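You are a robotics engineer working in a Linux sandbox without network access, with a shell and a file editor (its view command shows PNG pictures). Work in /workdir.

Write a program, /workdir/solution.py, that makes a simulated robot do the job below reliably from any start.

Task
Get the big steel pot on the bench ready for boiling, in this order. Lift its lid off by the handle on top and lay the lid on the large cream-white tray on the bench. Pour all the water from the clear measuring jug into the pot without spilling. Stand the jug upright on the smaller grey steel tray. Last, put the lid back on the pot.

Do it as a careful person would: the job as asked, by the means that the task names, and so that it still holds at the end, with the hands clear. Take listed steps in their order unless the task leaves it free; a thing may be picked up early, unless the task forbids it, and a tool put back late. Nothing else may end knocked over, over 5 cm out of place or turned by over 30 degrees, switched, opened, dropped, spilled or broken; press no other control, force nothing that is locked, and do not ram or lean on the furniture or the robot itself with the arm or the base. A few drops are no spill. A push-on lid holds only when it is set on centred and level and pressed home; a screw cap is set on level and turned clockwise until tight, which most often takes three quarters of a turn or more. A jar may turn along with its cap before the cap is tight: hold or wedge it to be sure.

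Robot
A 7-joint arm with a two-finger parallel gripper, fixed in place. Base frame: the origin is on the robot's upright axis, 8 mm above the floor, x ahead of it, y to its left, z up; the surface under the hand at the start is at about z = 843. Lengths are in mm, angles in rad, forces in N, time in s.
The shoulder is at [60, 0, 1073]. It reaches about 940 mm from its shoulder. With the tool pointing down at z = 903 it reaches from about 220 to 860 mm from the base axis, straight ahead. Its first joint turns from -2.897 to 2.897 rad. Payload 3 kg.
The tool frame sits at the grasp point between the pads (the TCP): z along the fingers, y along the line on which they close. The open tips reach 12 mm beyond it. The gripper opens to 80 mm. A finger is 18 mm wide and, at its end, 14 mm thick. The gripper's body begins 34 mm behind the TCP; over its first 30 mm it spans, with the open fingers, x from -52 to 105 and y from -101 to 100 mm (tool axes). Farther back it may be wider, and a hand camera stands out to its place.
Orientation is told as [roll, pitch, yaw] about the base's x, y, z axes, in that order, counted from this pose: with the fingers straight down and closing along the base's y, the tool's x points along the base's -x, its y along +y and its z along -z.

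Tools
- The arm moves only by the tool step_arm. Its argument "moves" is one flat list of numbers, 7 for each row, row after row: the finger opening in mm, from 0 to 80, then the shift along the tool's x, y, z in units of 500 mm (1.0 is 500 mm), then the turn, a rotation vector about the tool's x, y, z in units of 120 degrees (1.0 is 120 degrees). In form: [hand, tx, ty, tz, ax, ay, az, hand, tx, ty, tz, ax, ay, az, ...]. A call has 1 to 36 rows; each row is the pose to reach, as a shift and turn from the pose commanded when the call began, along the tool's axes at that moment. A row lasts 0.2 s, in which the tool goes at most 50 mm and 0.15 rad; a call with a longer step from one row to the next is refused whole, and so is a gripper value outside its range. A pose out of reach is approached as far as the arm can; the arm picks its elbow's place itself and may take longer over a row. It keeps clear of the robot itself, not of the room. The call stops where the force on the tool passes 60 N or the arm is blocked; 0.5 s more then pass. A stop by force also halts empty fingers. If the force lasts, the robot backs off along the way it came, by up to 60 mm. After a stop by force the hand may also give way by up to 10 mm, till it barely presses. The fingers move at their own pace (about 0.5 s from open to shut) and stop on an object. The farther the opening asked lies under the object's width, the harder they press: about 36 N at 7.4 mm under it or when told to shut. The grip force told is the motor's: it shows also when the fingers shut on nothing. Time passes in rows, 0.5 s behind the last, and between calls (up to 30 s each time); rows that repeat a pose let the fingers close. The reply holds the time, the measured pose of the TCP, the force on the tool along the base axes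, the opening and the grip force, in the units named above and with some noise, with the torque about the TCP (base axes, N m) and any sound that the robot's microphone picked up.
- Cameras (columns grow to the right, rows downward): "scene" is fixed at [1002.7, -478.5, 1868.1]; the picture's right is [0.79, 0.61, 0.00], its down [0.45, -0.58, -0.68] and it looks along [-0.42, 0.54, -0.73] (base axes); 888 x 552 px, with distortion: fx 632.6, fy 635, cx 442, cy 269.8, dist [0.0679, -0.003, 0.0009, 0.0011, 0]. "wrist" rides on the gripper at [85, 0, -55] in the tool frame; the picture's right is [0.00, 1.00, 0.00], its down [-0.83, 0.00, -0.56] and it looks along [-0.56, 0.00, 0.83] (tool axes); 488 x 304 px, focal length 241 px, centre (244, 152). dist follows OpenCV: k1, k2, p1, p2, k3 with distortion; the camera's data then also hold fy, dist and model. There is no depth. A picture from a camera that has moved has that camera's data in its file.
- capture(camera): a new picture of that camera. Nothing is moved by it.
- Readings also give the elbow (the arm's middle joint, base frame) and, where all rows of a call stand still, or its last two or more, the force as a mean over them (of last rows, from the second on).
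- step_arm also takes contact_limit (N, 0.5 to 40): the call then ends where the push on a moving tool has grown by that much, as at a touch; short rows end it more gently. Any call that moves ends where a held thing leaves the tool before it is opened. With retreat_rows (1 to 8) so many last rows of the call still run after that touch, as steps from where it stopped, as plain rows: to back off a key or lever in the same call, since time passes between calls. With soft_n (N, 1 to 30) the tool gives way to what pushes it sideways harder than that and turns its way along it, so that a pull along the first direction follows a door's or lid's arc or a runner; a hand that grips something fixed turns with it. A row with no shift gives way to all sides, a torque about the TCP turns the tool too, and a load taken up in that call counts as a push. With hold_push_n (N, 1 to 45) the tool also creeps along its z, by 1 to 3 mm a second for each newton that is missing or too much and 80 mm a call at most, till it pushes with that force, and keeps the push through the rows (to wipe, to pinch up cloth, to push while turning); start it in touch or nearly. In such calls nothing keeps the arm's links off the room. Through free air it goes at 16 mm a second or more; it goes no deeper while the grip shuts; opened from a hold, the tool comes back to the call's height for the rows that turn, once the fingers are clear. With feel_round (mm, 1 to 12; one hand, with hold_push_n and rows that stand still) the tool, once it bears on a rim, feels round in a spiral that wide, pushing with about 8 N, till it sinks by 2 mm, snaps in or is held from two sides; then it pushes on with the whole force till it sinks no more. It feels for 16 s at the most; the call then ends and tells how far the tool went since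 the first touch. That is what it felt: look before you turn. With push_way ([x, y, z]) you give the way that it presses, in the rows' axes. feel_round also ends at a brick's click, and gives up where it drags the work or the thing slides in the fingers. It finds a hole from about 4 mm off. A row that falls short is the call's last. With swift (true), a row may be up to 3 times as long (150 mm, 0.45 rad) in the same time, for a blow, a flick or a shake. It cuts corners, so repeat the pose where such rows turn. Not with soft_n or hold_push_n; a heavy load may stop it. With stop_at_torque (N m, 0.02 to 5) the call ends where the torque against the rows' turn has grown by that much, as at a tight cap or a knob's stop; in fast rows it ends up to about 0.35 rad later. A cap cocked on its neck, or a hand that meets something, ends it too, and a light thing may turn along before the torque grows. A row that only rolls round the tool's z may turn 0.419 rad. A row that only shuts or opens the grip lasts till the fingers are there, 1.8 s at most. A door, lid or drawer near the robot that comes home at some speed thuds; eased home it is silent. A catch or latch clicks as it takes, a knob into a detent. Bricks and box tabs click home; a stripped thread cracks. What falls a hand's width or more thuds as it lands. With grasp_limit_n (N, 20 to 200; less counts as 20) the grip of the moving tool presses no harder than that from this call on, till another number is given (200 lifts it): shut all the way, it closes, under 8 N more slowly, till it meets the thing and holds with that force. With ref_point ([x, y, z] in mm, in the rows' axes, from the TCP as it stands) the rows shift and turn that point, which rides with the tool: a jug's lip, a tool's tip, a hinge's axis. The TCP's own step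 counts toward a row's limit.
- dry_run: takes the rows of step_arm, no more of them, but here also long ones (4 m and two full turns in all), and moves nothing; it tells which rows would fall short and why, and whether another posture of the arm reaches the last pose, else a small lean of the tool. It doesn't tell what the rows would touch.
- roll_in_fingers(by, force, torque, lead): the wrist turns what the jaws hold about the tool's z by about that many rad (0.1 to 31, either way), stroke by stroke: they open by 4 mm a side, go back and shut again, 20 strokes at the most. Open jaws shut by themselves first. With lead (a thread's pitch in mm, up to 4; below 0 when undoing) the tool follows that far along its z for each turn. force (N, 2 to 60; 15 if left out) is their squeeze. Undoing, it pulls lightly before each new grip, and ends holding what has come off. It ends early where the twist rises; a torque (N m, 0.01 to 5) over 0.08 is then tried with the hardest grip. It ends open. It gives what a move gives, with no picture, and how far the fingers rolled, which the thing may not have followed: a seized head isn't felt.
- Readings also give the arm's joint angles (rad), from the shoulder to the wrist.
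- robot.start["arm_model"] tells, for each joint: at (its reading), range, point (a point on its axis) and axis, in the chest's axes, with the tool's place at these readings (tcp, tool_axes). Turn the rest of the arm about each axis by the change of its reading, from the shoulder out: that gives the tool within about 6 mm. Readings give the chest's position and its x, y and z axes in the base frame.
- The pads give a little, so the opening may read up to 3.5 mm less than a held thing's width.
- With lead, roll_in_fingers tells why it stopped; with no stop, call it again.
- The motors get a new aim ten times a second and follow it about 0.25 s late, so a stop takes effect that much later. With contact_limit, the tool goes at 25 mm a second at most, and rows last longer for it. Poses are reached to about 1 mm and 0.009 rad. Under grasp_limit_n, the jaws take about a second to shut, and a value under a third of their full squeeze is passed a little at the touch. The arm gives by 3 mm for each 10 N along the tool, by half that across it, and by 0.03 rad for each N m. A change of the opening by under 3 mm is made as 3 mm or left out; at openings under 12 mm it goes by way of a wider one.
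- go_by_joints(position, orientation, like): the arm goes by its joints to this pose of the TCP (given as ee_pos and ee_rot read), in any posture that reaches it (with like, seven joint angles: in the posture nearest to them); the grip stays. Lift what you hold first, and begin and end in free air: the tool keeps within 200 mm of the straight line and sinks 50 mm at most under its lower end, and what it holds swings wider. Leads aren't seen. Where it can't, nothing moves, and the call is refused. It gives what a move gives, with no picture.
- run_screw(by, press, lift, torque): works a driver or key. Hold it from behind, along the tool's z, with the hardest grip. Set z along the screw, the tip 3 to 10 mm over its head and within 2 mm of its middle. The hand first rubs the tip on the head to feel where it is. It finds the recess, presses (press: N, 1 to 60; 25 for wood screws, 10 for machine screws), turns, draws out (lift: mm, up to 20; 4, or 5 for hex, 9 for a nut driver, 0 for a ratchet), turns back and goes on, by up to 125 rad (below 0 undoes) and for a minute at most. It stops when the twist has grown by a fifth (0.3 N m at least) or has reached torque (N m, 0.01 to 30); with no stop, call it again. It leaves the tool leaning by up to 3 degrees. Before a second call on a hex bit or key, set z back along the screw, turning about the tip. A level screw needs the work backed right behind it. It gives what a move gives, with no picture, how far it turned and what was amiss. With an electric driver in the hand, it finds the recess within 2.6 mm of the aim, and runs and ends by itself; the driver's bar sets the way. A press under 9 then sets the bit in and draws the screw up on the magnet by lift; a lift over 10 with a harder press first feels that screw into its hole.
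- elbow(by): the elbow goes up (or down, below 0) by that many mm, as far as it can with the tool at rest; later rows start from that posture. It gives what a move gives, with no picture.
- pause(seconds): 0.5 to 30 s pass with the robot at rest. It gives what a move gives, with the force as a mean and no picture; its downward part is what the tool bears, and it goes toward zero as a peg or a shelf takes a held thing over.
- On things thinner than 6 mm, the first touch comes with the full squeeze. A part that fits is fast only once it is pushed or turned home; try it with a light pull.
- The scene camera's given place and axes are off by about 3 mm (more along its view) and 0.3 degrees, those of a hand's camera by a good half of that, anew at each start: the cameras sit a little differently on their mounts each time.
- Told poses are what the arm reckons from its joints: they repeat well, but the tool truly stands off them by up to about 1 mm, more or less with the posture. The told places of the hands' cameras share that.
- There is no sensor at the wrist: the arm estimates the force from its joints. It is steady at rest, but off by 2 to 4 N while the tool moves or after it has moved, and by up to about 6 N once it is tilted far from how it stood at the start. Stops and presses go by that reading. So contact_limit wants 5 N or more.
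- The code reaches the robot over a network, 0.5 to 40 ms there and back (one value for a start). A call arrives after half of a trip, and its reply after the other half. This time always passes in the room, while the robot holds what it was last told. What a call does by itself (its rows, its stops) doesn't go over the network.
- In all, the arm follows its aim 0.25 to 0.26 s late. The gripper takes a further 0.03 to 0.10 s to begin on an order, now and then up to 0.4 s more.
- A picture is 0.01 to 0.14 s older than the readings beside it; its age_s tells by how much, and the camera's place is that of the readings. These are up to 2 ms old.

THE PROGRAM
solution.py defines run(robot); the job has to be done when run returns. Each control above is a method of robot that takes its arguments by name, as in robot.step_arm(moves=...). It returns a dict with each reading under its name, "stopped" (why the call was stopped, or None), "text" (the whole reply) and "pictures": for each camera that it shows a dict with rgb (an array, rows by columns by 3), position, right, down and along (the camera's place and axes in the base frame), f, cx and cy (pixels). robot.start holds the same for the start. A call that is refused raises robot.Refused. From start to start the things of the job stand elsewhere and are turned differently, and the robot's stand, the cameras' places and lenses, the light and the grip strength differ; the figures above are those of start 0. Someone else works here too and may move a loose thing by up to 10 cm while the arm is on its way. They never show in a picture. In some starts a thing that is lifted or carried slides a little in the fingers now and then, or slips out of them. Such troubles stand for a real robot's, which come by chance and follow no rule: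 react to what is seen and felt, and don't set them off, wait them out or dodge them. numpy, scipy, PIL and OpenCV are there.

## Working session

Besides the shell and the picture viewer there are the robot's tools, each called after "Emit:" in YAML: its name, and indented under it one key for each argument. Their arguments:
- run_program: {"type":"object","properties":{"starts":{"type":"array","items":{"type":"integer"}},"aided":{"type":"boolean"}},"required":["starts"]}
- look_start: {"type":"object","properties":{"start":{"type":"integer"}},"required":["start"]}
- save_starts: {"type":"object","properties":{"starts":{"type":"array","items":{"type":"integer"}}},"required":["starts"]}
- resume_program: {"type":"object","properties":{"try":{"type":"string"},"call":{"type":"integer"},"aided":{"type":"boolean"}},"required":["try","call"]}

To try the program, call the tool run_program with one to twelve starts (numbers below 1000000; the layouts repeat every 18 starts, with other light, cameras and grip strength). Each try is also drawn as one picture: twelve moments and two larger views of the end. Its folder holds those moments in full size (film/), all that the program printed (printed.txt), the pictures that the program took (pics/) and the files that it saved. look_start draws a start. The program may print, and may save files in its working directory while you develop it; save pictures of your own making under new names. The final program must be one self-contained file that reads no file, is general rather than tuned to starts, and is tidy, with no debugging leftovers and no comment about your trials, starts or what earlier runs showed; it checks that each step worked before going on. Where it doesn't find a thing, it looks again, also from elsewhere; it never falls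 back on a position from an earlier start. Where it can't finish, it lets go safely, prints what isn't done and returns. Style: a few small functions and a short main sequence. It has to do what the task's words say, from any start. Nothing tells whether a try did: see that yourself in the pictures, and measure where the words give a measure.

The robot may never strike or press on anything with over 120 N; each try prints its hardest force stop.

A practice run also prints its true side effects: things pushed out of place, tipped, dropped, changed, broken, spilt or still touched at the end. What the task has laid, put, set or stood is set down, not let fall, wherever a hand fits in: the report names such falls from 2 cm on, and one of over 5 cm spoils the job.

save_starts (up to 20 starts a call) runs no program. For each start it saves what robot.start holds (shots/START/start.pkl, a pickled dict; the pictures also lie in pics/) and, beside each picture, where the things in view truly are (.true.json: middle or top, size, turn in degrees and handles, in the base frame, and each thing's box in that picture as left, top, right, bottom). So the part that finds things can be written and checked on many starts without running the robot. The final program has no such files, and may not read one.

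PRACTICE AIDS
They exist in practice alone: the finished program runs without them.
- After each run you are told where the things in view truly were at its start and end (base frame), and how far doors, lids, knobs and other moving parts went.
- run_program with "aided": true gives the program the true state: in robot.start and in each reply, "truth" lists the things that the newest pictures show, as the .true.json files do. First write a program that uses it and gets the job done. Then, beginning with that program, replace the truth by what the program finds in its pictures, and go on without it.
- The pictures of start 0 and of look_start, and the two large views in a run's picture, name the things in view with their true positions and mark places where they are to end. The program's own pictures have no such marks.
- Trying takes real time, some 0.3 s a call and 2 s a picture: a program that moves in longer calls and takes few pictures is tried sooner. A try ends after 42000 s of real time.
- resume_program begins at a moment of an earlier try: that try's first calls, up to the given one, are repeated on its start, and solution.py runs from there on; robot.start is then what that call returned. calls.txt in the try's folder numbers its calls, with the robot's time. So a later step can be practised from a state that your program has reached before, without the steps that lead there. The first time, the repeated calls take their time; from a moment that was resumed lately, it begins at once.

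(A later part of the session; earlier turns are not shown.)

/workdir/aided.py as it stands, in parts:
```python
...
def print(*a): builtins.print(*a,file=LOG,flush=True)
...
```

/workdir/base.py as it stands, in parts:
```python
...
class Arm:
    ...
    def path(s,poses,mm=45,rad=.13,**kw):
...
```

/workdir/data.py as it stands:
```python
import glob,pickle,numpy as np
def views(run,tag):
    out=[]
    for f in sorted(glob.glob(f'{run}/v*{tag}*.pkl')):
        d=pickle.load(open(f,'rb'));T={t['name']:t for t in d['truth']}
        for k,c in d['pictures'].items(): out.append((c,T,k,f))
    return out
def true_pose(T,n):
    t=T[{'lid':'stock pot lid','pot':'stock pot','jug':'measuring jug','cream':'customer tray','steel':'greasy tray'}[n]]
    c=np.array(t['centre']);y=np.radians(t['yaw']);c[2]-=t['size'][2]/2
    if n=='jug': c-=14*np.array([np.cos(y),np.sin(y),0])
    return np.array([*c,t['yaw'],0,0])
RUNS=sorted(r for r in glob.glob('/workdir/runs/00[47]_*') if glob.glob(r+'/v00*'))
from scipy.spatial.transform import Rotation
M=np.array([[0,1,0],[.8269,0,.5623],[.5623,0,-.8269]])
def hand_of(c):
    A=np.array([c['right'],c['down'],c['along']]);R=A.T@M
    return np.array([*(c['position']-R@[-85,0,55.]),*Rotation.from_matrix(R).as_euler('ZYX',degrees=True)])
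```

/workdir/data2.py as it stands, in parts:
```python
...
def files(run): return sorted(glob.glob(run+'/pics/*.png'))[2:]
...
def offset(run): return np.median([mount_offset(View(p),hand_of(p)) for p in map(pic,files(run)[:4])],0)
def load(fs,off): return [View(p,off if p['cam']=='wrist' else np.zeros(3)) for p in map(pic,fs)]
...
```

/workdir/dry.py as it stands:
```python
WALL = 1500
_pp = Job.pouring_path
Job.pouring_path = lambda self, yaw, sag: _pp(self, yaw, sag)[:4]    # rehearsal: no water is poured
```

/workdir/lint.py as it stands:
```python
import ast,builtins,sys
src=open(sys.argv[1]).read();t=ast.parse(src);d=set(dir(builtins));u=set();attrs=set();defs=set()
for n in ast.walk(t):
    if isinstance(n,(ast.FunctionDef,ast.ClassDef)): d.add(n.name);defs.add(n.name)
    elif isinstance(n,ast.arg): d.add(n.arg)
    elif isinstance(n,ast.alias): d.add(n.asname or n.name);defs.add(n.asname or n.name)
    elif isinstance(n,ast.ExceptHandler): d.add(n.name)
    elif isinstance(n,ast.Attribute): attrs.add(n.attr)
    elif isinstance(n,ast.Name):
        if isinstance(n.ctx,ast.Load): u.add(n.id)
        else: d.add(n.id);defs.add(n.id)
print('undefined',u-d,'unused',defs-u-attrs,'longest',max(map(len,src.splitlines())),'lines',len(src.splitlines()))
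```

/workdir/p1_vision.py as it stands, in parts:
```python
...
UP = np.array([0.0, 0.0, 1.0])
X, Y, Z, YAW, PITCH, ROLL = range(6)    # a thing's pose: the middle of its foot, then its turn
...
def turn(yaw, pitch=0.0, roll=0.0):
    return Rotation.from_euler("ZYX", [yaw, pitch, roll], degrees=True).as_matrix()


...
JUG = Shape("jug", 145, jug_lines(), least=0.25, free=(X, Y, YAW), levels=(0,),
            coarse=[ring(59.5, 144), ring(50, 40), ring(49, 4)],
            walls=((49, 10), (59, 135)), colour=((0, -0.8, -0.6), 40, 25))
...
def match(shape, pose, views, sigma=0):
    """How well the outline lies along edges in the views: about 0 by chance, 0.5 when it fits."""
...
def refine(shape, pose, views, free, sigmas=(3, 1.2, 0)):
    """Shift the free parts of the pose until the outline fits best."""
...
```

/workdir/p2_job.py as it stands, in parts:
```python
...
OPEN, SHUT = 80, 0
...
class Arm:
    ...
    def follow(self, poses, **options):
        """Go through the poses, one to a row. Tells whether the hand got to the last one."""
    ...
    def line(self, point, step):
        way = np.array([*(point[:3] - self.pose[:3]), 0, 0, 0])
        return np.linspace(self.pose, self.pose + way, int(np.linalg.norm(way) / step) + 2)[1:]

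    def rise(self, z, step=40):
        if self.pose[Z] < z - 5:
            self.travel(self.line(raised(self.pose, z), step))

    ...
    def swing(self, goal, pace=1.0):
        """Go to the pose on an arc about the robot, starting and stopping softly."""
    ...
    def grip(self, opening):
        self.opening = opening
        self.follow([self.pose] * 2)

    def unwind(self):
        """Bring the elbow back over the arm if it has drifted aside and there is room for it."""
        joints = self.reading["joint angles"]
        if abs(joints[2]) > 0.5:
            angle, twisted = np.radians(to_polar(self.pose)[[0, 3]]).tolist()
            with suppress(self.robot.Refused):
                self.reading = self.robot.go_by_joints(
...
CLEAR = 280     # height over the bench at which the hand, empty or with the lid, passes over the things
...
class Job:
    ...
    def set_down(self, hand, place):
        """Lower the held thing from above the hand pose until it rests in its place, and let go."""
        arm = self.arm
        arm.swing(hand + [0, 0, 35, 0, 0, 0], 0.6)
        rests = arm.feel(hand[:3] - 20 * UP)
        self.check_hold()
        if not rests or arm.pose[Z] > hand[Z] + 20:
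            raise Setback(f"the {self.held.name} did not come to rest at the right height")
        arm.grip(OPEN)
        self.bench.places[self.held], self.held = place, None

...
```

```bash
cd /workdir; cat runs/015_start225/pics/073_wrist.json; echo; ls runs/015_start225/pics | grep png | sed -n 26,36p; for r in runs/01[345]*; do grep -B1 "RET carry_jug" $r/log.txt | awk -v r=$r '/^ c/{c=$1} /RET/{print r, c, $(NF-1), $NF}'; done; cat sheet.py
```

```text
071_wrist.png
074_wrist.png
076_wrist.png
083_wrist.png
085_scene.png
091_wrist.png
093_wrist.png
094_scene.png
109_wrist.png
111_wrist.png
113_wrist.png
runs/013_start101 c65 0 0
runs/013_start101 c72 0 1
runs/013_start106 c66 0 0
runs/013_start106 c73 0 1
runs/013_start121 c82 2 1
runs/013_start121 c89 2 1
runs/014_start201 c75 1 1
runs/014_start201 c83 1 1
runs/014_start202 c82 3 8
runs/014_start202 c90 3 8
runs/014_start205 c62 2 2
runs/014_start205 c69 3 2
runs/014_start206 c92 9 10
runs/014_start206 c99 16 19
runs/014_start210 c63 4 3
runs/014_start210 c71 11 12
runs/014_start213 c77 1 0
runs/014_start213 c85 6 5
runs/014_start217 c92 2 2
runs/014_start217 c99 2 2
runs/014_start219 c62 1 0
runs/014_start219 c70 1 0
runs/015_start201 c64 0 0
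runs/015_start201 c71 0 0
runs/015_start217 c65 1 1
runs/015_start217 c72 0 1
runs/015_start225 c65 1 1
runs/015_start225 c72 1 8
runs/015_start230 c64 1 1
runs/015_start230 c71 3 4
runs/015_start236 c63 0 0
runs/015_start236 c70 2 2
import sys,pickle,cv2,numpy as np
def sheet(ims,out,cols=2,scale=1.):
    ims=[cv2.resize(i,None,fx=scale,fy=scale,interpolation=cv2.INTER_CUBIC if scale>1 else cv2.INTER_AREA) for i in ims]
    h=max(i.shape[0] for i in ims);w=max(i.shape[1] for i in ims)
    S=np.zeros((h*-(-len(ims)//cols),w*cols,3),np.uint8)
    for k,i in enumerate(ims): S[k//cols*h:k//cols*h+i.shape[0],k%cols*w:k%cols*w+i.shape[1]]=i
    cv2.imwrite(out,S[...,::-1])
def rd(f):
    return list(pickle.load(open(f,'rb'))['pictures'].values())[0]['rgb'] if f.endswith('pkl') else cv2.imread(f)[...,::-1]
if __name__=='__main__':
    sheet([rd(f) for f in sys.argv[3:]],'/workdir/pics/s.png',int(sys.argv[1]),float(sys.argv[2]))cat: runs/015_start225/pics/073_wrist.json: No such file or directory
```

```bash
cd /workdir; cat > sagdata.py <<'E'
from data2 import *
def carry_pics():
    out=[]
    for run in sorted(glob.glob('/workdir/runs/01[3457-9]*')+glob.glob('/workdir/runs/0[2-9]*')):
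        if not os.path.exists(run+'/log.txt'): continue
        L=open(run+'/log.txt').read().splitlines()
        steps=[int(m.group(1)) for l in L if (m:=re.match(r' c(\d+) ',l))]
        if not steps: continue
        caps=[c for c in range(1,max(steps)+2) if c not in steps]
        fs=files(run)
        for i,l in enumerate(L):
            if l.startswith('RET carry_jug'):
                c=[int(m.group(1)) for x in L[:i] if (m:=re.match(r' c(\d+) ',x))][-1]
                k=caps.index(c+1)
                if k<len(fs): out.append((run,fs[k],l.split()[-2],l.split()[-1]))
    return out
if __name__=='__main__':
    for x in carry_pics(): print(x[1:])
E
python3 sagdata.py
```

```text
('/workdir/runs/013_start101/pics/083_wrist.png', '0', '0')
('/workdir/runs/013_start101/pics/091_wrist.png', '0', '1')
('/workdir/runs/013_start106/pics/085_wrist.png', '0', '0')
('/workdir/runs/013_start106/pics/093_wrist.png', '0', '1')
('/workdir/runs/013_start121/pics/103_wrist.png', '2', '1')
('/workdir/runs/013_start121/pics/112_wrist.png', '2', '1')
('/workdir/runs/014_start201/pics/096_wrist.png', '1', '1')
('/workdir/runs/014_start201/pics/105_wrist.png', '1', '1')
('/workdir/runs/014_start202/pics/103_wrist.png', '3', '8')
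('/workdir/runs/014_start202/pics/113_wrist.png', '3', '8')
('/workdir/runs/014_start205/pics/080_wrist.png', '2', '2')
('/workdir/runs/014_start205/pics/089_wrist.png', '3', '2')
('/workdir/runs/014_start206/pics/115_wrist.png', '9', '10')
('/workdir/runs/014_start206/pics/123_wrist.png', '16', '19')
('/workdir/runs/014_start210/pics/081_wrist.png', '4', '3')
('/workdir/runs/014_start210/pics/090_wrist.png', '11', '12')
('/workdir/runs/014_start213/pics/098_wrist.png', '1', '0')
('/workdir/runs/014_start213/pics/107_wrist.png', '6', '5')
('/workdir/runs/014_start217/pics/115_wrist.png', '2', '2')
('/workdir/runs/014_start217/pics/123_wrist.png', '2', '2')
('/workdir/runs/014_start219/pics/080_wrist.png', '1', '0')
('/workdir/runs/014_start219/pics/090_wrist.png', '1', '0')
('/workdir/runs/015_start201/pics/082_wrist.png', '0', '0')
('/workdir/runs/015_start201/pics/090_wrist.png', '0', '0')
('/workdir/runs/015_start217/pics/082_wrist.png', '1', '1')
('/workdir/runs/015_start217/pics/090_wrist.png', '0', '1')
('/workdir/runs/015_start225/pics/083_wrist.png', '1', '1')
('/workdir/runs/015_start225/pics/091_wrist.png', '1', '8')
('/workdir/runs/015_start230/pics/081_wrist.png', '1', '1')
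('/workdir/runs/015_start230/pics/089_wrist.png', '3', '4')
('/workdir/runs/015_start236/pics/080_wrist.png', '0', '0')
('/workdir/runs/015_start236/pics/088_wrist.png', '2', '2')
```

```bash
cd /workdir; python3 sheet.py 2 1.6 runs/015_start225/pics/083_wrist.png runs/015_start225/pics/091_wrist.png runs/014_start202/pics/103_wrist.png runs/014_start206/pics/123_wrist.png
```

```text
(no output)
```

View /workdir/pics/s.png

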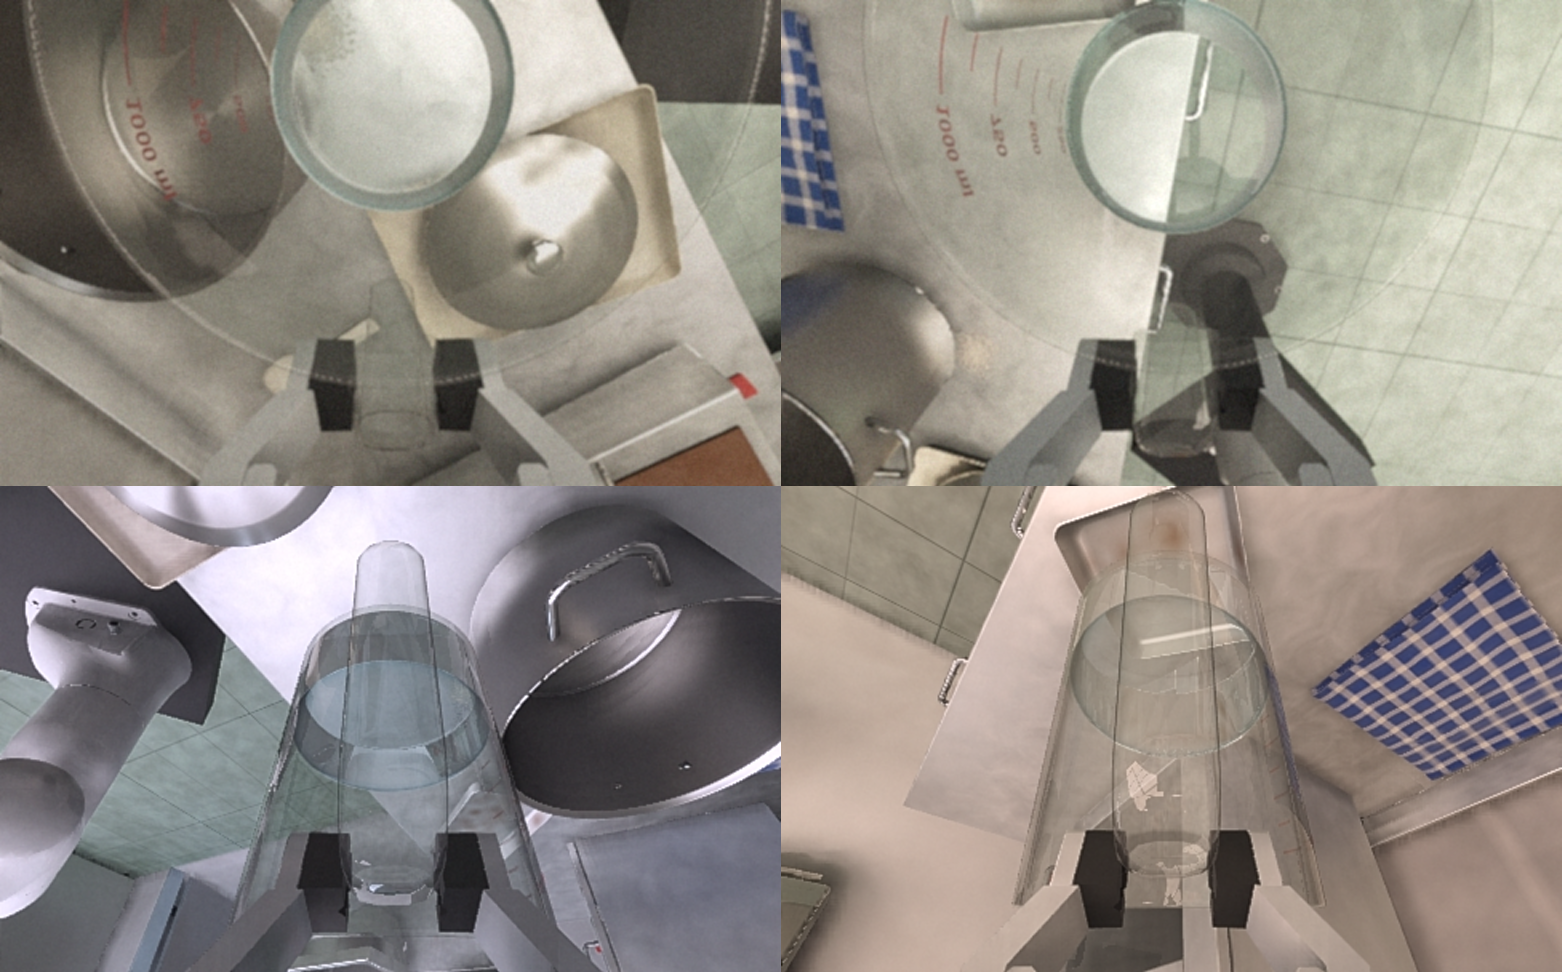

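```bash
cd /workdir; cat > t_sag.py <<'E'
from sagdata import *
HANDLE=np.array([66.5,0,136.])
def f(x):
    run,fn,est,true=x
    p=pic(fn);h=hand_of(p);v=load([fn],offset(run))
    back=h[PITCH]>0
    yaw=h[YAW] if back else h[YAW]+180
    t=time.time()
    res=[]
    for sag in range(-2,24,2):
        for dz in range(-3,16,3):
            for dx in range(-9,10,3):
                pose=np.array([*h[:3]-turn(yaw,-sag)@(HANDLE+[dx,0,dz]),yaw,-sag,0])
                res.append((match(JUG,pose,v,3),pose))
    res.sort(key=lambda r:-r[0])
    out=[]
    for s,pose in res[:6]:
        q=refine(JUG,pose,v,(X,Y,Z,PITCH),(3,1.2,0));out.append((match(JUG,q,v),q))
    s,q=max(out,key=lambda r:r[0])
    g=(h[:3]-q[:3])@turn(*q[YAW:])-HANDLE
    # simple: few starts + refine
    o2=[]
    for sag in (0,5,10,15):
        pose=np.array([*h[:3]-turn(yaw,-sag)@(HANDLE+[0,0,sag/2]),yaw,-sag,0])
        q2=refine(JUG,pose,v,(X,Y,Z,PITCH));o2.append((match(JUG,q2,v),q2))
    s2,q2=max(o2,key=lambda r:r[0]);g2=(h[:3]-q2[:3])@turn(*q2[YAW:])-HANDLE
    return f"{run[-12:]} {'B' if back else 'F'} old {est} true {true} | new {-q[PITCH]:.1f} g {g} {s:.2f} | {-q2[PITCH]:.1f} {g2} {s2:.2f}"
par(f,carry_pics())
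E
python3 t_sag.py
```

```text
013_start101 F old 0 true 0 | new -3.3 g [-3.8  0.4 -6.3] 0.50 | -0.6 [-0.8  0.4 -3.6] 0.47
013_start101 F old 0 true 1 | new -2.1 g [-2.5 -0.   1.3] 0.42 | -2.0 [-2.3 -0.   1.3] 0.43
013_start106 F old 0 true 0 | new -1.3 g [-4.8  0.3 -5.6] 0.51 | -1.2 [-4.6  0.3 -5.6] 0.51
013_start106 F old 0 true 1 | new -1.2 g [-2.1 -0.6 -1.3] 0.43 | -0.9 [-2.5 -0.6 -6.1] 0.41
013_start121 B old 2 true 1 | new 2.2 g [1.9 0.9 0.4] 0.41 | -1.0 [-0.6  0.1  3.2] 0.39
013_start121 B old 2 true 1 | new 2.4 g [ 1.4 -0.4 -0.6] 0.49 | -1.6 [-1.5 -0.7  3.5] 0.47
014_start201 B old 1 true 1 | new -2.2 g [-2.1 -0.3  4.1] 0.40 | 1.8 [ 1.8 -0.2 -0.6] 0.39
014_start201 B old 1 true 1 | new 1.2 g [-0.1  0.9  1.3] 0.41 | -0.4 [1.1 0.4 1.9] 0.39
014_start202 F old 3 true 8 | new 3.6 g [-3.3  0.4 -6.5] 0.44 | 3.6 [-3.   0.5 -6.2] 0.43
014_start202 F old 3 true 8 | new -1.5 g [-7.5 -0.1  4.7] 0.35 | -0.6 [-6.8 -0.1  5.3] 0.35
014_start205 F old 2 true 2 | new 2.1 g [-2.5  0.5 -4.6] 0.51 | 2.1 [-2.6  0.5 -4.7] 0.51
014_start205 F old 3 true 2 | new -3.5 g [-5.  -0.5  0.7] 0.41 | 0.2 [-2.6 -0.6  1.2] 0.40
014_start206 F old 9 true 10 | new 7.8 g [-1.8 -0.7 -8.7] 0.37 | 5.0 [-2.2 -0.7  1.1] 0.32
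014_start206 F old 16 true 19 | new -2.7 g [-10.2  -0.3   3.1] 0.29 | 13.9 [-0.1 -0.5  4.6] 0.34
014_start210 B old 4 true 3 | new 1.2 g [-0.1  0.   3.8] 0.40 | 1.3 [-0.1  0.   3.8] 0.40
014_start210 B old 11 true 12 | new 12.0 g [ 3.6 -0.3  0.8] 0.41 | 12.0 [ 3.2 -0.7  1.3] 0.41
014_start213 F old 1 true 0 | new -0.2 g [-1.2  0.3 -3.2] 0.54 | 0.4 [-0.1  0.4 -3.4] 0.54
014_start213 F old 6 true 5 | new 1.1 g [-2.1 -0.3 -3.4] 0.44 | 1.0 [-2.1 -0.3 -3.4] 0.44
014_start217 F old 2 true 2 | new 2.8 g [-0.7  0.5 -4.4] 0.47 | 3.7 [-0.6  0.4 -7.9] 0.48
014_start217 F old 2 true 2 | new -0.1 g [-3.3  0.3  1.2] 0.41 | 0.3 [-2.7  0.4  1.4] 0.41
014_start219 B old 1 true 0 | new -1.9 g [-0.4 -0.7  2.6] 0.42 | 1.0 [ 1.  -0.8  0.1] 0.41
014_start219 B old 1 true 0 | new -2.6 g [-3.5  0.7  5. ] 0.42 | 1.3 [ 1.1  0.2 -0.3] 0.40
015_start201 B old 0 true 0 | new -2.0 g [ 0.1 -0.7  1.8] 0.36 | -2.0 [ 0.1 -0.7  1.8] 0.36
015_start201 B old 0 true 0 | new -0.2 g [0.6 0.6 0.4] 0.36 | -0.2 [0.6 0.6 0.4] 0.36
015_start217 F old 1 true 1 | new -0.4 g [-4.1  0.3 -3.9] 0.46 | -1.0 [-2.   0.9  1.5] 0.40
015_start217 F old 0 true 1 | new -1.4 g [-2.2  0.4  1.4] 0.41 | -1.0 [-1.8  0.5  1.7] 0.40
015_start225 B old 1 true 1 | new -1.4 g [-0.8 -0.3  3.2] 0.37 | -1.2 [-0.8 -0.4  3.1] 0.37
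015_start225 B old 1 true 8 | new 3.6 g [ 8.6 -0.2 -2.7] 0.30 | 7.2 [1.2 0.6 4.3] 0.32
015_start230 B old 1 true 1 | new -1.5 g [-0.5 -0.2  3.1] 0.38 | -1.5 [-0.5 -0.2  3.1] 0.38
015_start230 B old 3 true 4 | new 3.8 g [ 2.  -0.9  1.4] 0.46 | 3.8 [ 2.  -0.9  1.4] 0.46
015_start236 B old 0 true 0 | new -0.6 g [0.5 0.2 1. ] 0.39 | -0.5 [0.6 0.2 1. ] 0.39
015_start236 B old 2 true 2 | new 2.3 g [ 3.8 -0.4  1.2] 0.42 | 2.4 [ 3.7 -0.4  1.2] 0.41
```

```bash
cd /workdir; sed -n 76,82p runs/015_start225/calls.txt | cut -c1-120; cat p1_vision.py p2_job.py > solution.py; cat >> solution.py <<'E'


def run(robot):
    arm = Arm(robot); arm.opening = SHUT
    def show(tag):
        r = arm.reading
        t = [t for t in robot.capture(camera="scene").get('truth', []) if t['name'] in ('measuring jug', 'greasy tray')]
        print(tag, r['time'], r['ee_pos'], r['contact_force'], r['torque'], r['finger_gap'], [(x['centre'], x['tilt']) for x in t])
    show('start')
    for k in range(3):
        arm.follow(arm.line(arm.pose[:3] - 30 * UP, 4), contact_limit=7)
        show('press')
    arm.grip(25); show('25')
    arm.grip(80); show('80')
E
```

```text
76 169.3 s capture
77 170.9 s step_arm
78 172.1 s step_arm
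79 173.8 s step_arm
80 174.8 s step_arm
81 178.8 s step_arm
82 186.9 s step_arm
```

Emit:
resume_program:
  try: "015_start225"
  call: 79
  aided: true

```text
start 225: the program ran to its end; ended at 180 s after 11 calls; force stops 0; side effects: none; picture: runs/017_start225/film.png
truly, at the start (base frame, mm): stock pot lid middle [573.0, 321.0, 1077.0], turned -51.0 degrees; customer tray middle [292.0, 367.0, 866.0], turned 25.0 degrees; measuring jug middle [444.0, 44.0, 928.0], turned 56.0 degrees; stock pot middle [644.0, 232.0, 952.0], turned 39.0 degrees; greasy tray middle [823.0, -303.0, 871.0], turned -36.0 degrees
truly, at the end (base frame, mm): stock pot lid middle [292.0, 367.0, 899.0], turned 25.0 degrees; customer tray middle [292.0, 367.0, 866.0], turned 25.0 degrees; measuring jug middle [821.0, -302.0, 932.0], turned 144.0 degrees; stock pot middle [644.0, 232.0, 952.0], turned 39.0 degrees; greasy tray middle [824.0, -303.0, 871.0], turned -36.0 degrees; utensil steriliser door middle [1027.0, -358.0, 1036.0], turned to -0.0 degrees (shut 0.0, open 105.0); packing bench drawer two middle [725.0, -244.0, 728.0], slid to 0.0 (shut 0.0, open 288.0)
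truly, parts that move: packing bench drawer one slides from 0 (shut) to 288 (open) mm: 0 at the start, 0 to 0 on the way, 0 at the end; utensil steriliser door turns from 0 (shut) to 105 (open) degrees: -0 at the start, -0 to -0 on the way, -0 at the end; packing bench drawer two slides from 0 (shut) to 288 (open) mm: 0 at the start, 0 to 0 on the way, 0 at the end; packing bench drawer three slides from 0 (shut) to 288 (open) mm: 0 at the start, 0 to 0 on the way, 0 at the end
start 173.8 [773.3, -257.4, 1016.4] [-1.3, 2.0, -2.7] [0.0, 0.05, -0.11] 21.8 [([806.0, -287.0, 942.0], 10), ([823.0, -303.0, 871.0], 0)]
press 175.1 [773.6, -257.3, 1015.5] [-1.1, 2.1, -2.5] [0.11, 0.22, 0.0] 21.8 [([807.0, -287.0, 942.0], 9), ([823.0, -303.0, 871.0], 0)]
press 176.3 [773.9, -257.4, 1013.5] [-1.3, 2.0, -2.4] [-0.02, -0.01, 0.06] 21.8 [([808.0, -288.0, 941.0], 8), ([823.0, -303.0, 871.0], 0)]
press 177.5 [773.9, -257.5, 1013.0] [-1.6, 2.3, -0.6] [-0.25, 0.06, 0.03] 21.8 [([808.0, -288.0, 940.0], 8), ([823.0, -303.0, 871.0], 0)]
25 178.5 [773.9, -257.8, 1013.2] [-1.7, 2.3, 0.9] [-0.25, -0.01, -0.02] 24.8 [([821.0, -302.0, 932.0], 0), ([824.0, -303.0, 871.0], 0)]
80 179.8 [773.9, -257.7, 1013.2] [-1.7, 2.3, 0.9] [-0.25, 0.02, 0.0] 80.0 [([821.0, -302.0, 932.0], 0), ([824.0, -303.0, 871.0], 0)]
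```

```bash
cd /workdir; python3 - <<'E'
s=open('p2_job.py').read()
if 'def release' not in s:
    s=s.replace('''        self.follow([self.pose] * 2)

''','''        self.follow([self.pose] * 2)

    def release(self):
        """Loosen the grip, so that what is held settles between the fingers, and then open them."""
        self.grip(min(self.reading["finger_gap"] + 3.5, OPEN))
        self.grip(OPEN)

''')
    s=s.replace('''right height")
        arm.grip(OPEN)
''','''right height")
        arm.release()
''')
    s=s.replace('''        arm.grip(OPEN)
        arm.rise(bench.top + CLEAR + 20)''','''        arm.release()
        arm.rise(bench.top + CLEAR + 20)''')
    s=s.replace("arm.swing(hand + [0, 0, 35, 0, 0, 0], 0.6)","arm.swing(hand + [0, 0, 42, 0, 0, 0], 0.6)")
    open('p2_job.py','w').write(s)
E
grep -n "release\|42, 0, 0" p2_job.py; cat p1_vision.py p2_job.py > final.py; python3 lint.py final.py; cat final.py spy.py dry.py > solution.py
```

```text
108:    def release(self):
291:        arm.swing(hand + [0, 0, 42, 0, 0, 0], 0.6)
296:        arm.release()
311:        arm.release()
undefined set() unused {'__init__', '_', 'run'} longest 109 lines 735
```

Emit:
run_program:
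  starts: [225,300,301,302,303,304,305,306,307,308,309,310]
  aided: true

```text
start 225: the program ran to its end; ended at 289 s after 131 calls; force stops 0; side effects: none; picture: runs/018_start225/film.png
truly, at the start (base frame, mm): stock pot lid middle [573.0, 321.0, 1077.0], turned -51.0 degrees; customer tray middle [292.0, 367.0, 866.0], turned 25.0 degrees; measuring jug middle [444.0, 44.0, 928.0], turned 56.0 degrees; stock pot middle [644.0, 232.0, 952.0], turned 39.0 degrees; greasy tray middle [823.0, -303.0, 871.0], turned -36.0 degrees
truly, at the end (base frame, mm): stock pot lid middle [645.0, 232.0, 1070.0], turned -60.0 degrees; customer tray middle [292.0, 367.0, 866.0], turned 25.0 degrees; measuring jug middle [816.0, -295.0, 932.0], turned 143.0 degrees; stock pot middle [644.0, 232.0, 952.0], turned 39.0 degrees; greasy tray middle [823.0, -303.0, 871.0], turned -36.0 degrees
truly, parts that move: film wrapper power switch turns from 0 (shut) to 90 (open) degrees: 0 at the start, 0 to 0 on the way, 0 at the end; utensil steriliser door turns from 0 (shut) to 105 (open) degrees: -0 at the start, -0 to -0 on the way, -0 at the end; packing bench drawer two slides from 0 (shut) to 288 (open) mm: 0 at the start, 0 to 0 on the way, 0 at the end; packing bench drawer one slides from 0 (shut) to 288 (open) mm: 0 at the start, 0 to 0 on the way, 0 at the end; packing bench drawer three slides from 0 (shut) to 288 (open) mm: 0 at the start, 0 to 0 on the way, 0 at the end
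Setback: stopped in row 9: the held thing left the tool; the commanded pose is now the measured one
Done.
time 288.6 wall 659

start 300: the program ran to its end; ended at 336 s after 175 calls; force stops 0; side effects: none; picture: runs/018_start300/film.png
truly, at the start (base frame, mm): stock pot lid middle [581.0, 414.0, 1080.0], turned -43.0 degrees; customer tray middle [233.0, 419.0, 868.0], turned -42.0 degrees; measuring jug middle [515.0, 82.0, 931.0], turned 63.0 degrees; stock pot middle [666.0, 397.0, 954.0], turned -37.0 degrees; greasy tray middle [758.0, -127.0, 873.0], turned -119.0 degrees
truly, at the end (base frame, mm): stock pot lid middle [252.0, 401.0, 901.0], turned 33.0 degrees; customer tray middle [233.0, 419.0, 868.0], turned -42.0 degrees; measuring jug middle [515.0, 82.0, 931.0], turned 63.0 degrees; stock pot middle [666.0, 397.0, 954.0], turned -37.0 degrees; greasy tray middle [758.0, -127.0, 873.0], turned -119.0 degrees
truly, parts that move: film wrapper power switch turns from 0 (shut) to 90 (open) degrees: 0 at the start, 0 to 0 on the way, 0 at the end; packing bench drawer one slides from 0 (shut) to 288 (open) mm: 0 at the start, 0 to 0 on the way, 0 at the end
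Setback: the lid does not lie flat on the cream tray
Setback: the lid does not lie flat on the cream tray
Setback: the lid does not lie flat on the cream tray
Setback: the lid does not lie flat on the cream tray
Setback: the lid does not lie flat on the cream tray
Not done: lay the lid on the cream tray; pour the water into the pot; stand the jug on the steel tray; put the lid back on the pot
time 336.2 wall 731

start 301: the program ran to its end; ended at 274 s after 129 calls; force stops 0; side effects: kitchen jug tipped; spilled 274 ml or g; something was spilt; picture: runs/018_start301/film.png
truly, at the start (base frame, mm): stock pot lid middle [471.0, 531.0, 1071.0], turned -38.0 degrees; customer tray middle [144.0, 554.0, 860.0], turned 151.0 degrees; measuring jug middle [449.0, 210.0, 922.0], turned -4.0 degrees; stock pot middle [559.0, 462.0, 946.0], turned 52.0 degrees; greasy tray middle [737.0, 61.0, 865.0], turned 153.0 degrees
truly, at the end (base frame, mm): stock pot lid middle [143.0, 554.0, 893.0], turned 41.0 degrees; customer tray middle [144.0, 554.0, 860.0], turned 151.0 degrees; stock pot middle [559.0, 462.0, 946.0], turned 52.0 degrees; greasy tray middle [737.0, 61.0, 865.0], turned 153.0 degrees
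truly, parts that move: film wrapper power switch turns from 0 (shut) to 90 (open) degrees: 0 at the start, 0 to 0 on the way, 0 at the end; packing bench drawer one slides from 0 (shut) to 288 (open) mm: 0 at the start, 0 to 0 on the way, -0 at the end; packing bench drawer two slides from 0 (shut) to 288 (open) mm: 0 at the start, 0 to 0 on the way, 0 at the end; utensil steriliser door turns from 0 (shut) to 105 (open) degrees: 0 at the start, 0 to 0 on the way, 0 at the end
Setback: the jug did not come to rest at the right height
Setback: the jug was not found
Not done: stand the jug on the steel tray; put the lid back on the pot
time 274.5 wall 1001

start 302: the program ran to its end; ended at 249 s after 111 calls; force stops 0; side effects: none; picture: runs/018_start302/film.png
truly, at the start (base frame, mm): stock pot lid middle [534.0, 455.0, 1070.0], turned -40.0 degrees; customer tray middle [243.0, 517.0, 858.0], turned 50.0 degrees; measuring jug middle [587.0, 73.0, 921.0], turned 43.0 degrees; stock pot middle [506.0, 363.0, 944.0], turned -46.0 degrees; greasy tray middle [781.0, -42.0, 863.0], turned -49.0 degrees
truly, at the end (base frame, mm): stock pot lid middle [503.0, 361.0, 1063.0], turned -44.0 degrees; customer tray middle [243.0, 517.0, 858.0], turned 50.0 degrees; measuring jug middle [771.0, -38.0, 925.0], turned 162.0 degrees; stock pot middle [505.0, 362.0, 944.0], turned -46.0 degrees; greasy tray middle [782.0, -42.0, 863.0], turned -49.0 degrees
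truly, parts that move: film wrapper power switch turns from 0 (shut) to 90 (open) degrees: 0 at the start, 0 to 0 on the way, 0 at the end; packing bench drawer one slides from 0 (shut) to 288 (open) mm: 0 at the start, 0 to 0 on the way, 0 at the end; packing bench drawer two slides from 0 (shut) to 288 (open) mm: 0 at the start, 0 to 0 on the way, 0 at the end; utensil steriliser door turns from 0 (shut) to 105 (open) degrees: 0 at the start, 0 to 0 on the way, 0 at the end
Done.
time 249.0 wall 586

start 303: the program ran to its end; ended at 249 s after 112 calls; force stops 0; side effects: none; picture: runs/018_start303/film.png
truly, at the start (base frame, mm): stock pot lid middle [576.0, 384.0, 1074.0], turned -47.0 degrees; customer tray middle [277.0, 437.0, 862.0], turned 40.0 degrees; measuring jug middle [429.0, 110.0, 925.0], turned -122.0 degrees; stock pot middle [634.0, 331.0, 948.0], turned 120.0 degrees; greasy tray middle [737.0, -136.0, 867.0], turned 109.0 degrees
truly, at the end (base frame, mm): stock pot lid middle [634.0, 331.0, 1067.0], turned -53.0 degrees; customer tray middle [277.0, 437.0, 862.0], turned 40.0 degrees; measuring jug middle [726.0, -134.0, 929.0], turned 169.0 degrees; stock pot middle [634.0, 331.0, 948.0], turned 120.0 degrees; greasy tray middle [737.0, -136.0, 867.0], turned 109.0 degrees
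truly, parts that move: film wrapper power switch turns from 0 (shut) to 90 (open) degrees: 0 at the start, 0 to 0 on the way, 0 at the end; packing bench drawer one slides from 0 (shut) to 288 (open) mm: 0 at the start, 0 to 0 on the way, 0 at the end; packing bench drawer two slides from 0 (shut) to 288 (open) mm: 0 at the start, 0 to 0 on the way, 0 at the end; utensil steriliser door turns from 0 (shut) to 105 (open) degrees: 0 at the start, 0 to 0 on the way, 0 at the end
Done.
time 248.7 wall 593

start 304: the program ran to its end; ended at 251 s after 111 calls; force stops 0; side effects: none; picture: runs/018_start304/film.png
truly, at the start (base frame, mm): stock pot lid middle [529.0, 353.0, 1062.0], turned -45.0 degrees; customer tray middle [215.0, 427.0, 851.0], turned 138.0 degrees; measuring jug middle [498.0, -23.0, 913.0], turned -117.0 degrees; stock pot middle [622.0, 366.0, 936.0], turned -124.0 degrees; greasy tray middle [731.0, -143.0, 856.0], turned -142.0 degrees; label roll middle [755.0, 464.0, 1470.0], turned -50.0 degrees; empty food tray middle [586.0, 634.0, 1454.0], turned -45.0 degrees; label roll middle [821.0, 396.0, 1470.0], turned -47.0 degrees
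truly, at the end (base frame, mm): stock pot lid middle [621.0, 365.0, 1055.0], turned -48.0 degrees; customer tray middle [218.0, 430.0, 851.0], turned 138.0 degrees; measuring jug middle [720.0, -139.0, 917.0], turned 168.0 degrees; stock pot middle [622.0, 366.0, 936.0], turned -124.0 degrees; greasy tray middle [731.0, -143.0, 856.0], turned -142.0 degrees
truly, parts that move: film wrapper power switch turns from 0 (shut) to 90 (open) degrees: 0 at the start, 0 to 0 on the way, 0 at the end; packing bench drawer one slides from 0 (shut) to 288 (open) mm: 0 at the start, 0 to 0 on the way, 0 at the end; packing bench drawer two slides from 0 (shut) to 288 (open) mm: 0 at the start, 0 to 0 on the way, 0 at the end; utensil steriliser door turns from 0 (shut) to 105 (open) degrees: 0 at the start, 0 to 0 on the way, 0 at the end
Done.
time 251.1 wall 607

start 305: the program ran to its end; ended at 243 s after 107 calls; force stops 0; side effects: none; picture: runs/018_start305/film.png
truly, at the start (base frame, mm): stock pot lid middle [546.0, 465.0, 1068.0], turned -45.0 degrees; customer tray middle [192.0, 513.0, 857.0], turned -166.0 degrees; measuring jug middle [505.0, 91.0, 919.0], turned 135.0 degrees; stock pot middle [584.0, 427.0, 943.0], turned 45.0 degrees; greasy tray middle [769.0, -83.0, 862.0], turned 72.0 degrees
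truly, at the end (base frame, mm): stock pot lid middle [583.0, 426.0, 1061.0], turned -49.0 degrees; customer tray middle [192.0, 513.0, 857.0], turned -166.0 degrees; measuring jug middle [759.0, -82.0, 923.0], turned 173.0 degrees; stock pot middle [584.0, 427.0, 943.0], turned 45.0 degrees; greasy tray middle [769.0, -83.0, 862.0], turned 72.0 degrees
truly, parts that move: film wrapper power switch turns from 0 (shut) to 90 (open) degrees: 0 at the start, 0 to 0 on the way, 0 at the end; packing bench drawer one slides from 0 (shut) to 288 (open) mm: 0 at the start, 0 to 0 on the way, 0 at the end; packing bench drawer two slides from 0 (shut) to 288 (open) mm: 0 at the start, 0 to 0 on the way, 0 at the end; utensil steriliser door turns from 0 (shut) to 105 (open) degrees: 0 at the start, 0 to 0 on the way, 0 at the end
Done.
time 243.2 wall 564

start 306: the program ran to its end; ended at 241 s after 110 calls; force stops 0; side effects: none; picture: runs/018_start306/film.png
truly, at the start (base frame, mm): stock pot lid middle [566.0, 285.0, 1064.0], turned -52.0 degrees; customer tray middle [224.0, 373.0, 852.0], turned -122.0 degrees; measuring jug middle [432.0, 37.0, 915.0], turned 122.0 degrees; stock pot middle [657.0, 289.0, 938.0], turned 37.0 degrees; greasy tray middle [698.0, -151.0, 857.0], turned -26.0 degrees
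truly, at the end (base frame, mm): stock pot lid middle [656.0, 289.0, 1057.0], turned -55.0 degrees; customer tray middle [224.0, 373.0, 852.0], turned -122.0 degrees; measuring jug middle [687.0, -147.0, 919.0], turned 167.0 degrees; stock pot middle [657.0, 289.0, 938.0], turned 37.0 degrees; greasy tray middle [698.0, -151.0, 857.0], turned -26.0 degrees
truly, parts that move: film wrapper power switch turns from 0 (shut) to 90 (open) degrees: 0 at the start, 0 to 0 on the way, 0 at the end; packing bench drawer two slides from 0 (shut) to 288 (open) mm: 0 at the start, 0 to 0 on the way, 0 at the end; packing bench drawer one slides from 0 (shut) to 288 (open) mm: 0 at the start, 0 to 0 on the way, 0 at the end
Done.
time 241.0 wall 589

start 307: the program ran to its end; ended at 286 s after 131 calls; force stops 0; side effects: none; picture: runs/018_start307/film.png
truly, at the start (base frame, mm): stock pot lid middle [643.0, -190.0, 1078.0], turned -96.0 degrees; customer tray middle [542.0, 165.0, 867.0], turned -6.0 degrees; measuring jug middle [435.0, -194.0, 929.0], turned 97.0 degrees; stock pot middle [741.0, -194.0, 953.0], turned -15.0 degrees; greasy tray middle [332.0, -568.0, 872.0], turned -126.0 degrees
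truly, at the end (base frame, mm): stock pot lid middle [741.0, -194.0, 1071.0], turned -96.0 degrees; customer tray middle [542.0, 166.0, 867.0], turned -6.0 degrees; measuring jug middle [331.0, -564.0, 933.0], turned 115.0 degrees; stock pot middle [741.0, -194.0, 953.0], turned -15.0 degrees; greasy tray middle [332.0, -568.0, 872.0], turned -126.0 degrees
truly, parts that move: film wrapper power switch turns from 0 (shut) to 90 (open) degrees: 0 at the start, 0 to 0 on the way, 0 at the end; packing bench drawer one slides from 0 (shut) to 288 (open) mm: 0 at the start, 0 to 0 on the way, 0 at the end; packing bench drawer two slides from 0 (shut) to 288 (open) mm: 0 at the start, 0 to 0 on the way, 0 at the end
Setback: stopped in row 8: the held thing left the tool; the commanded pose is now the measured one
Done.
time 286.4 wall 700

start 308: the program ran to its end; ended at 340 s after 175 calls; force stops 0; side effects: none; picture: runs/018_start308/film.png
truly, at the start (base frame, mm): stock pot lid middle [544.0, 397.0, 1065.0], turned -44.0 degrees; customer tray middle [161.0, 412.0, 853.0], turned 149.0 degrees; measuring jug middle [512.0, 51.0, 916.0], turned 43.0 degrees; stock pot middle [599.0, 360.0, 939.0], turned 49.0 degrees; greasy tray middle [759.0, -142.0, 858.0], turned -121.0 degrees
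truly, at the end (base frame, mm): stock pot lid middle [183.0, 398.0, 886.0], turned 39.0 degrees; customer tray middle [161.0, 412.0, 853.0], turned 149.0 degrees; measuring jug middle [512.0, 51.0, 916.0], turned 43.0 degrees; stock pot middle [599.0, 360.0, 939.0], turned 49.0 degrees; greasy tray middle [759.0, -142.0, 858.0], turned -121.0 degrees
truly, parts that move: film wrapper power switch turns from 0 (shut) to 90 (open) degrees: 0 at the start, 0 to 0 on the way, 0 at the end; packing bench drawer one slides from 0 (shut) to 288 (open) mm: 0 at the start, 0 to 0 on the way, 0 at the end
Setback: the lid does not lie flat on the cream tray
Setback: the lid does not lie flat on the cream tray
Setback: the lid does not lie flat on the cream tray
Setback: the lid does not lie flat on the cream tray
Setback: the lid does not lie flat on the cream tray
Not done: lay the lid on the cream tray; pour the water into the pot; stand the jug on the steel tray; put the lid back on the pot
time 340.0 wall 729

start 309: the program ran to its end; ended at 247 s after 111 calls; force stops 0; side effects: none; picture: runs/018_start309/film.png
truly, at the start (base frame, mm): stock pot lid middle [549.0, 355.0, 1071.0], turned -47.0 degrees; customer tray middle [200.0, 389.0, 859.0], turned -172.0 degrees; measuring jug middle [627.0, -45.0, 922.0], turned 55.0 degrees; stock pot middle [629.0, 271.0, 945.0], turned 43.0 degrees; greasy tray middle [741.0, -229.0, 864.0], turned 22.0 degrees
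truly, at the end (base frame, mm): stock pot lid middle [628.0, 270.0, 1064.0], turned -57.0 degrees; customer tray middle [200.0, 389.0, 859.0], turned -172.0 degrees; measuring jug middle [734.0, -220.0, 926.0], turned 147.0 degrees; stock pot middle [629.0, 271.0, 945.0], turned 43.0 degrees; greasy tray middle [741.0, -229.0, 864.0], turned 22.0 degrees
truly, parts that move: film wrapper power switch turns from 0 (shut) to 90 (open) degrees: 0 at the start, 0 to 0 on the way, 0 at the end; packing bench drawer one slides from 0 (shut) to 288 (open) mm: 0 at the start, 0 to 0 on the way, 0 at the end; packing bench drawer two slides from 0 (shut) to 288 (open) mm: 0 at the start, 0 to 0 on the way, 0 at the end; utensil steriliser door turns from 0 (shut) to 105 (open) degrees: 0 at the start, 0 to 0 on the way, 0 at the end
Done.
time 247.2 wall 593

start 310: the program ran to its end; ended at 247 s after 108 calls; force stops 0; side effects: none; picture: runs/018_start310/film.png
truly, at the start (base frame, mm): stock pot lid middle [505.0, 411.0, 1081.0], turned -39.0 degrees; customer tray middle [128.0, 422.0, 869.0], turned 51.0 degrees; measuring jug middle [470.0, 112.0, 932.0], turned -122.0 degrees; stock pot middle [547.0, 381.0, 955.0], turned 148.0 degrees; greasy tray middle [719.0, -24.0, 874.0], turned -80.0 degrees; label roll middle [717.0, 546.0, 1488.0], turned -43.0 degrees; label roll middle [791.0, 486.0, 1488.0], turned -40.0 degrees; label roll middle [865.0, 427.0, 1488.0], turned -37.0 degrees
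truly, at the end (base frame, mm): stock pot lid middle [546.0, 380.0, 1075.0], turned -43.0 degrees; customer tray middle [128.0, 422.0, 869.0], turned 51.0 degrees; measuring jug middle [707.0, -23.0, 936.0], turned 178.0 degrees; stock pot middle [547.0, 381.0, 955.0], turned 148.0 degrees; greasy tray middle [719.0, -24.0, 874.0], turned -80.0 degrees
truly, parts that move: film wrapper power switch turns from 0 (shut) to 90 (open) degrees: 0 at the start, 0 to 0 on the way, 0 at the end; packing bench drawer one slides from 0 (shut) to 288 (open) mm: 0 at the start, 0 to 0 on the way, 0 at the end; packing bench drawer two slides from 0 (shut) to 288 (open) mm: 0 at the start, 0 to 0 on the way, 0 at the end
Done.
time 246.5 wall 594
```

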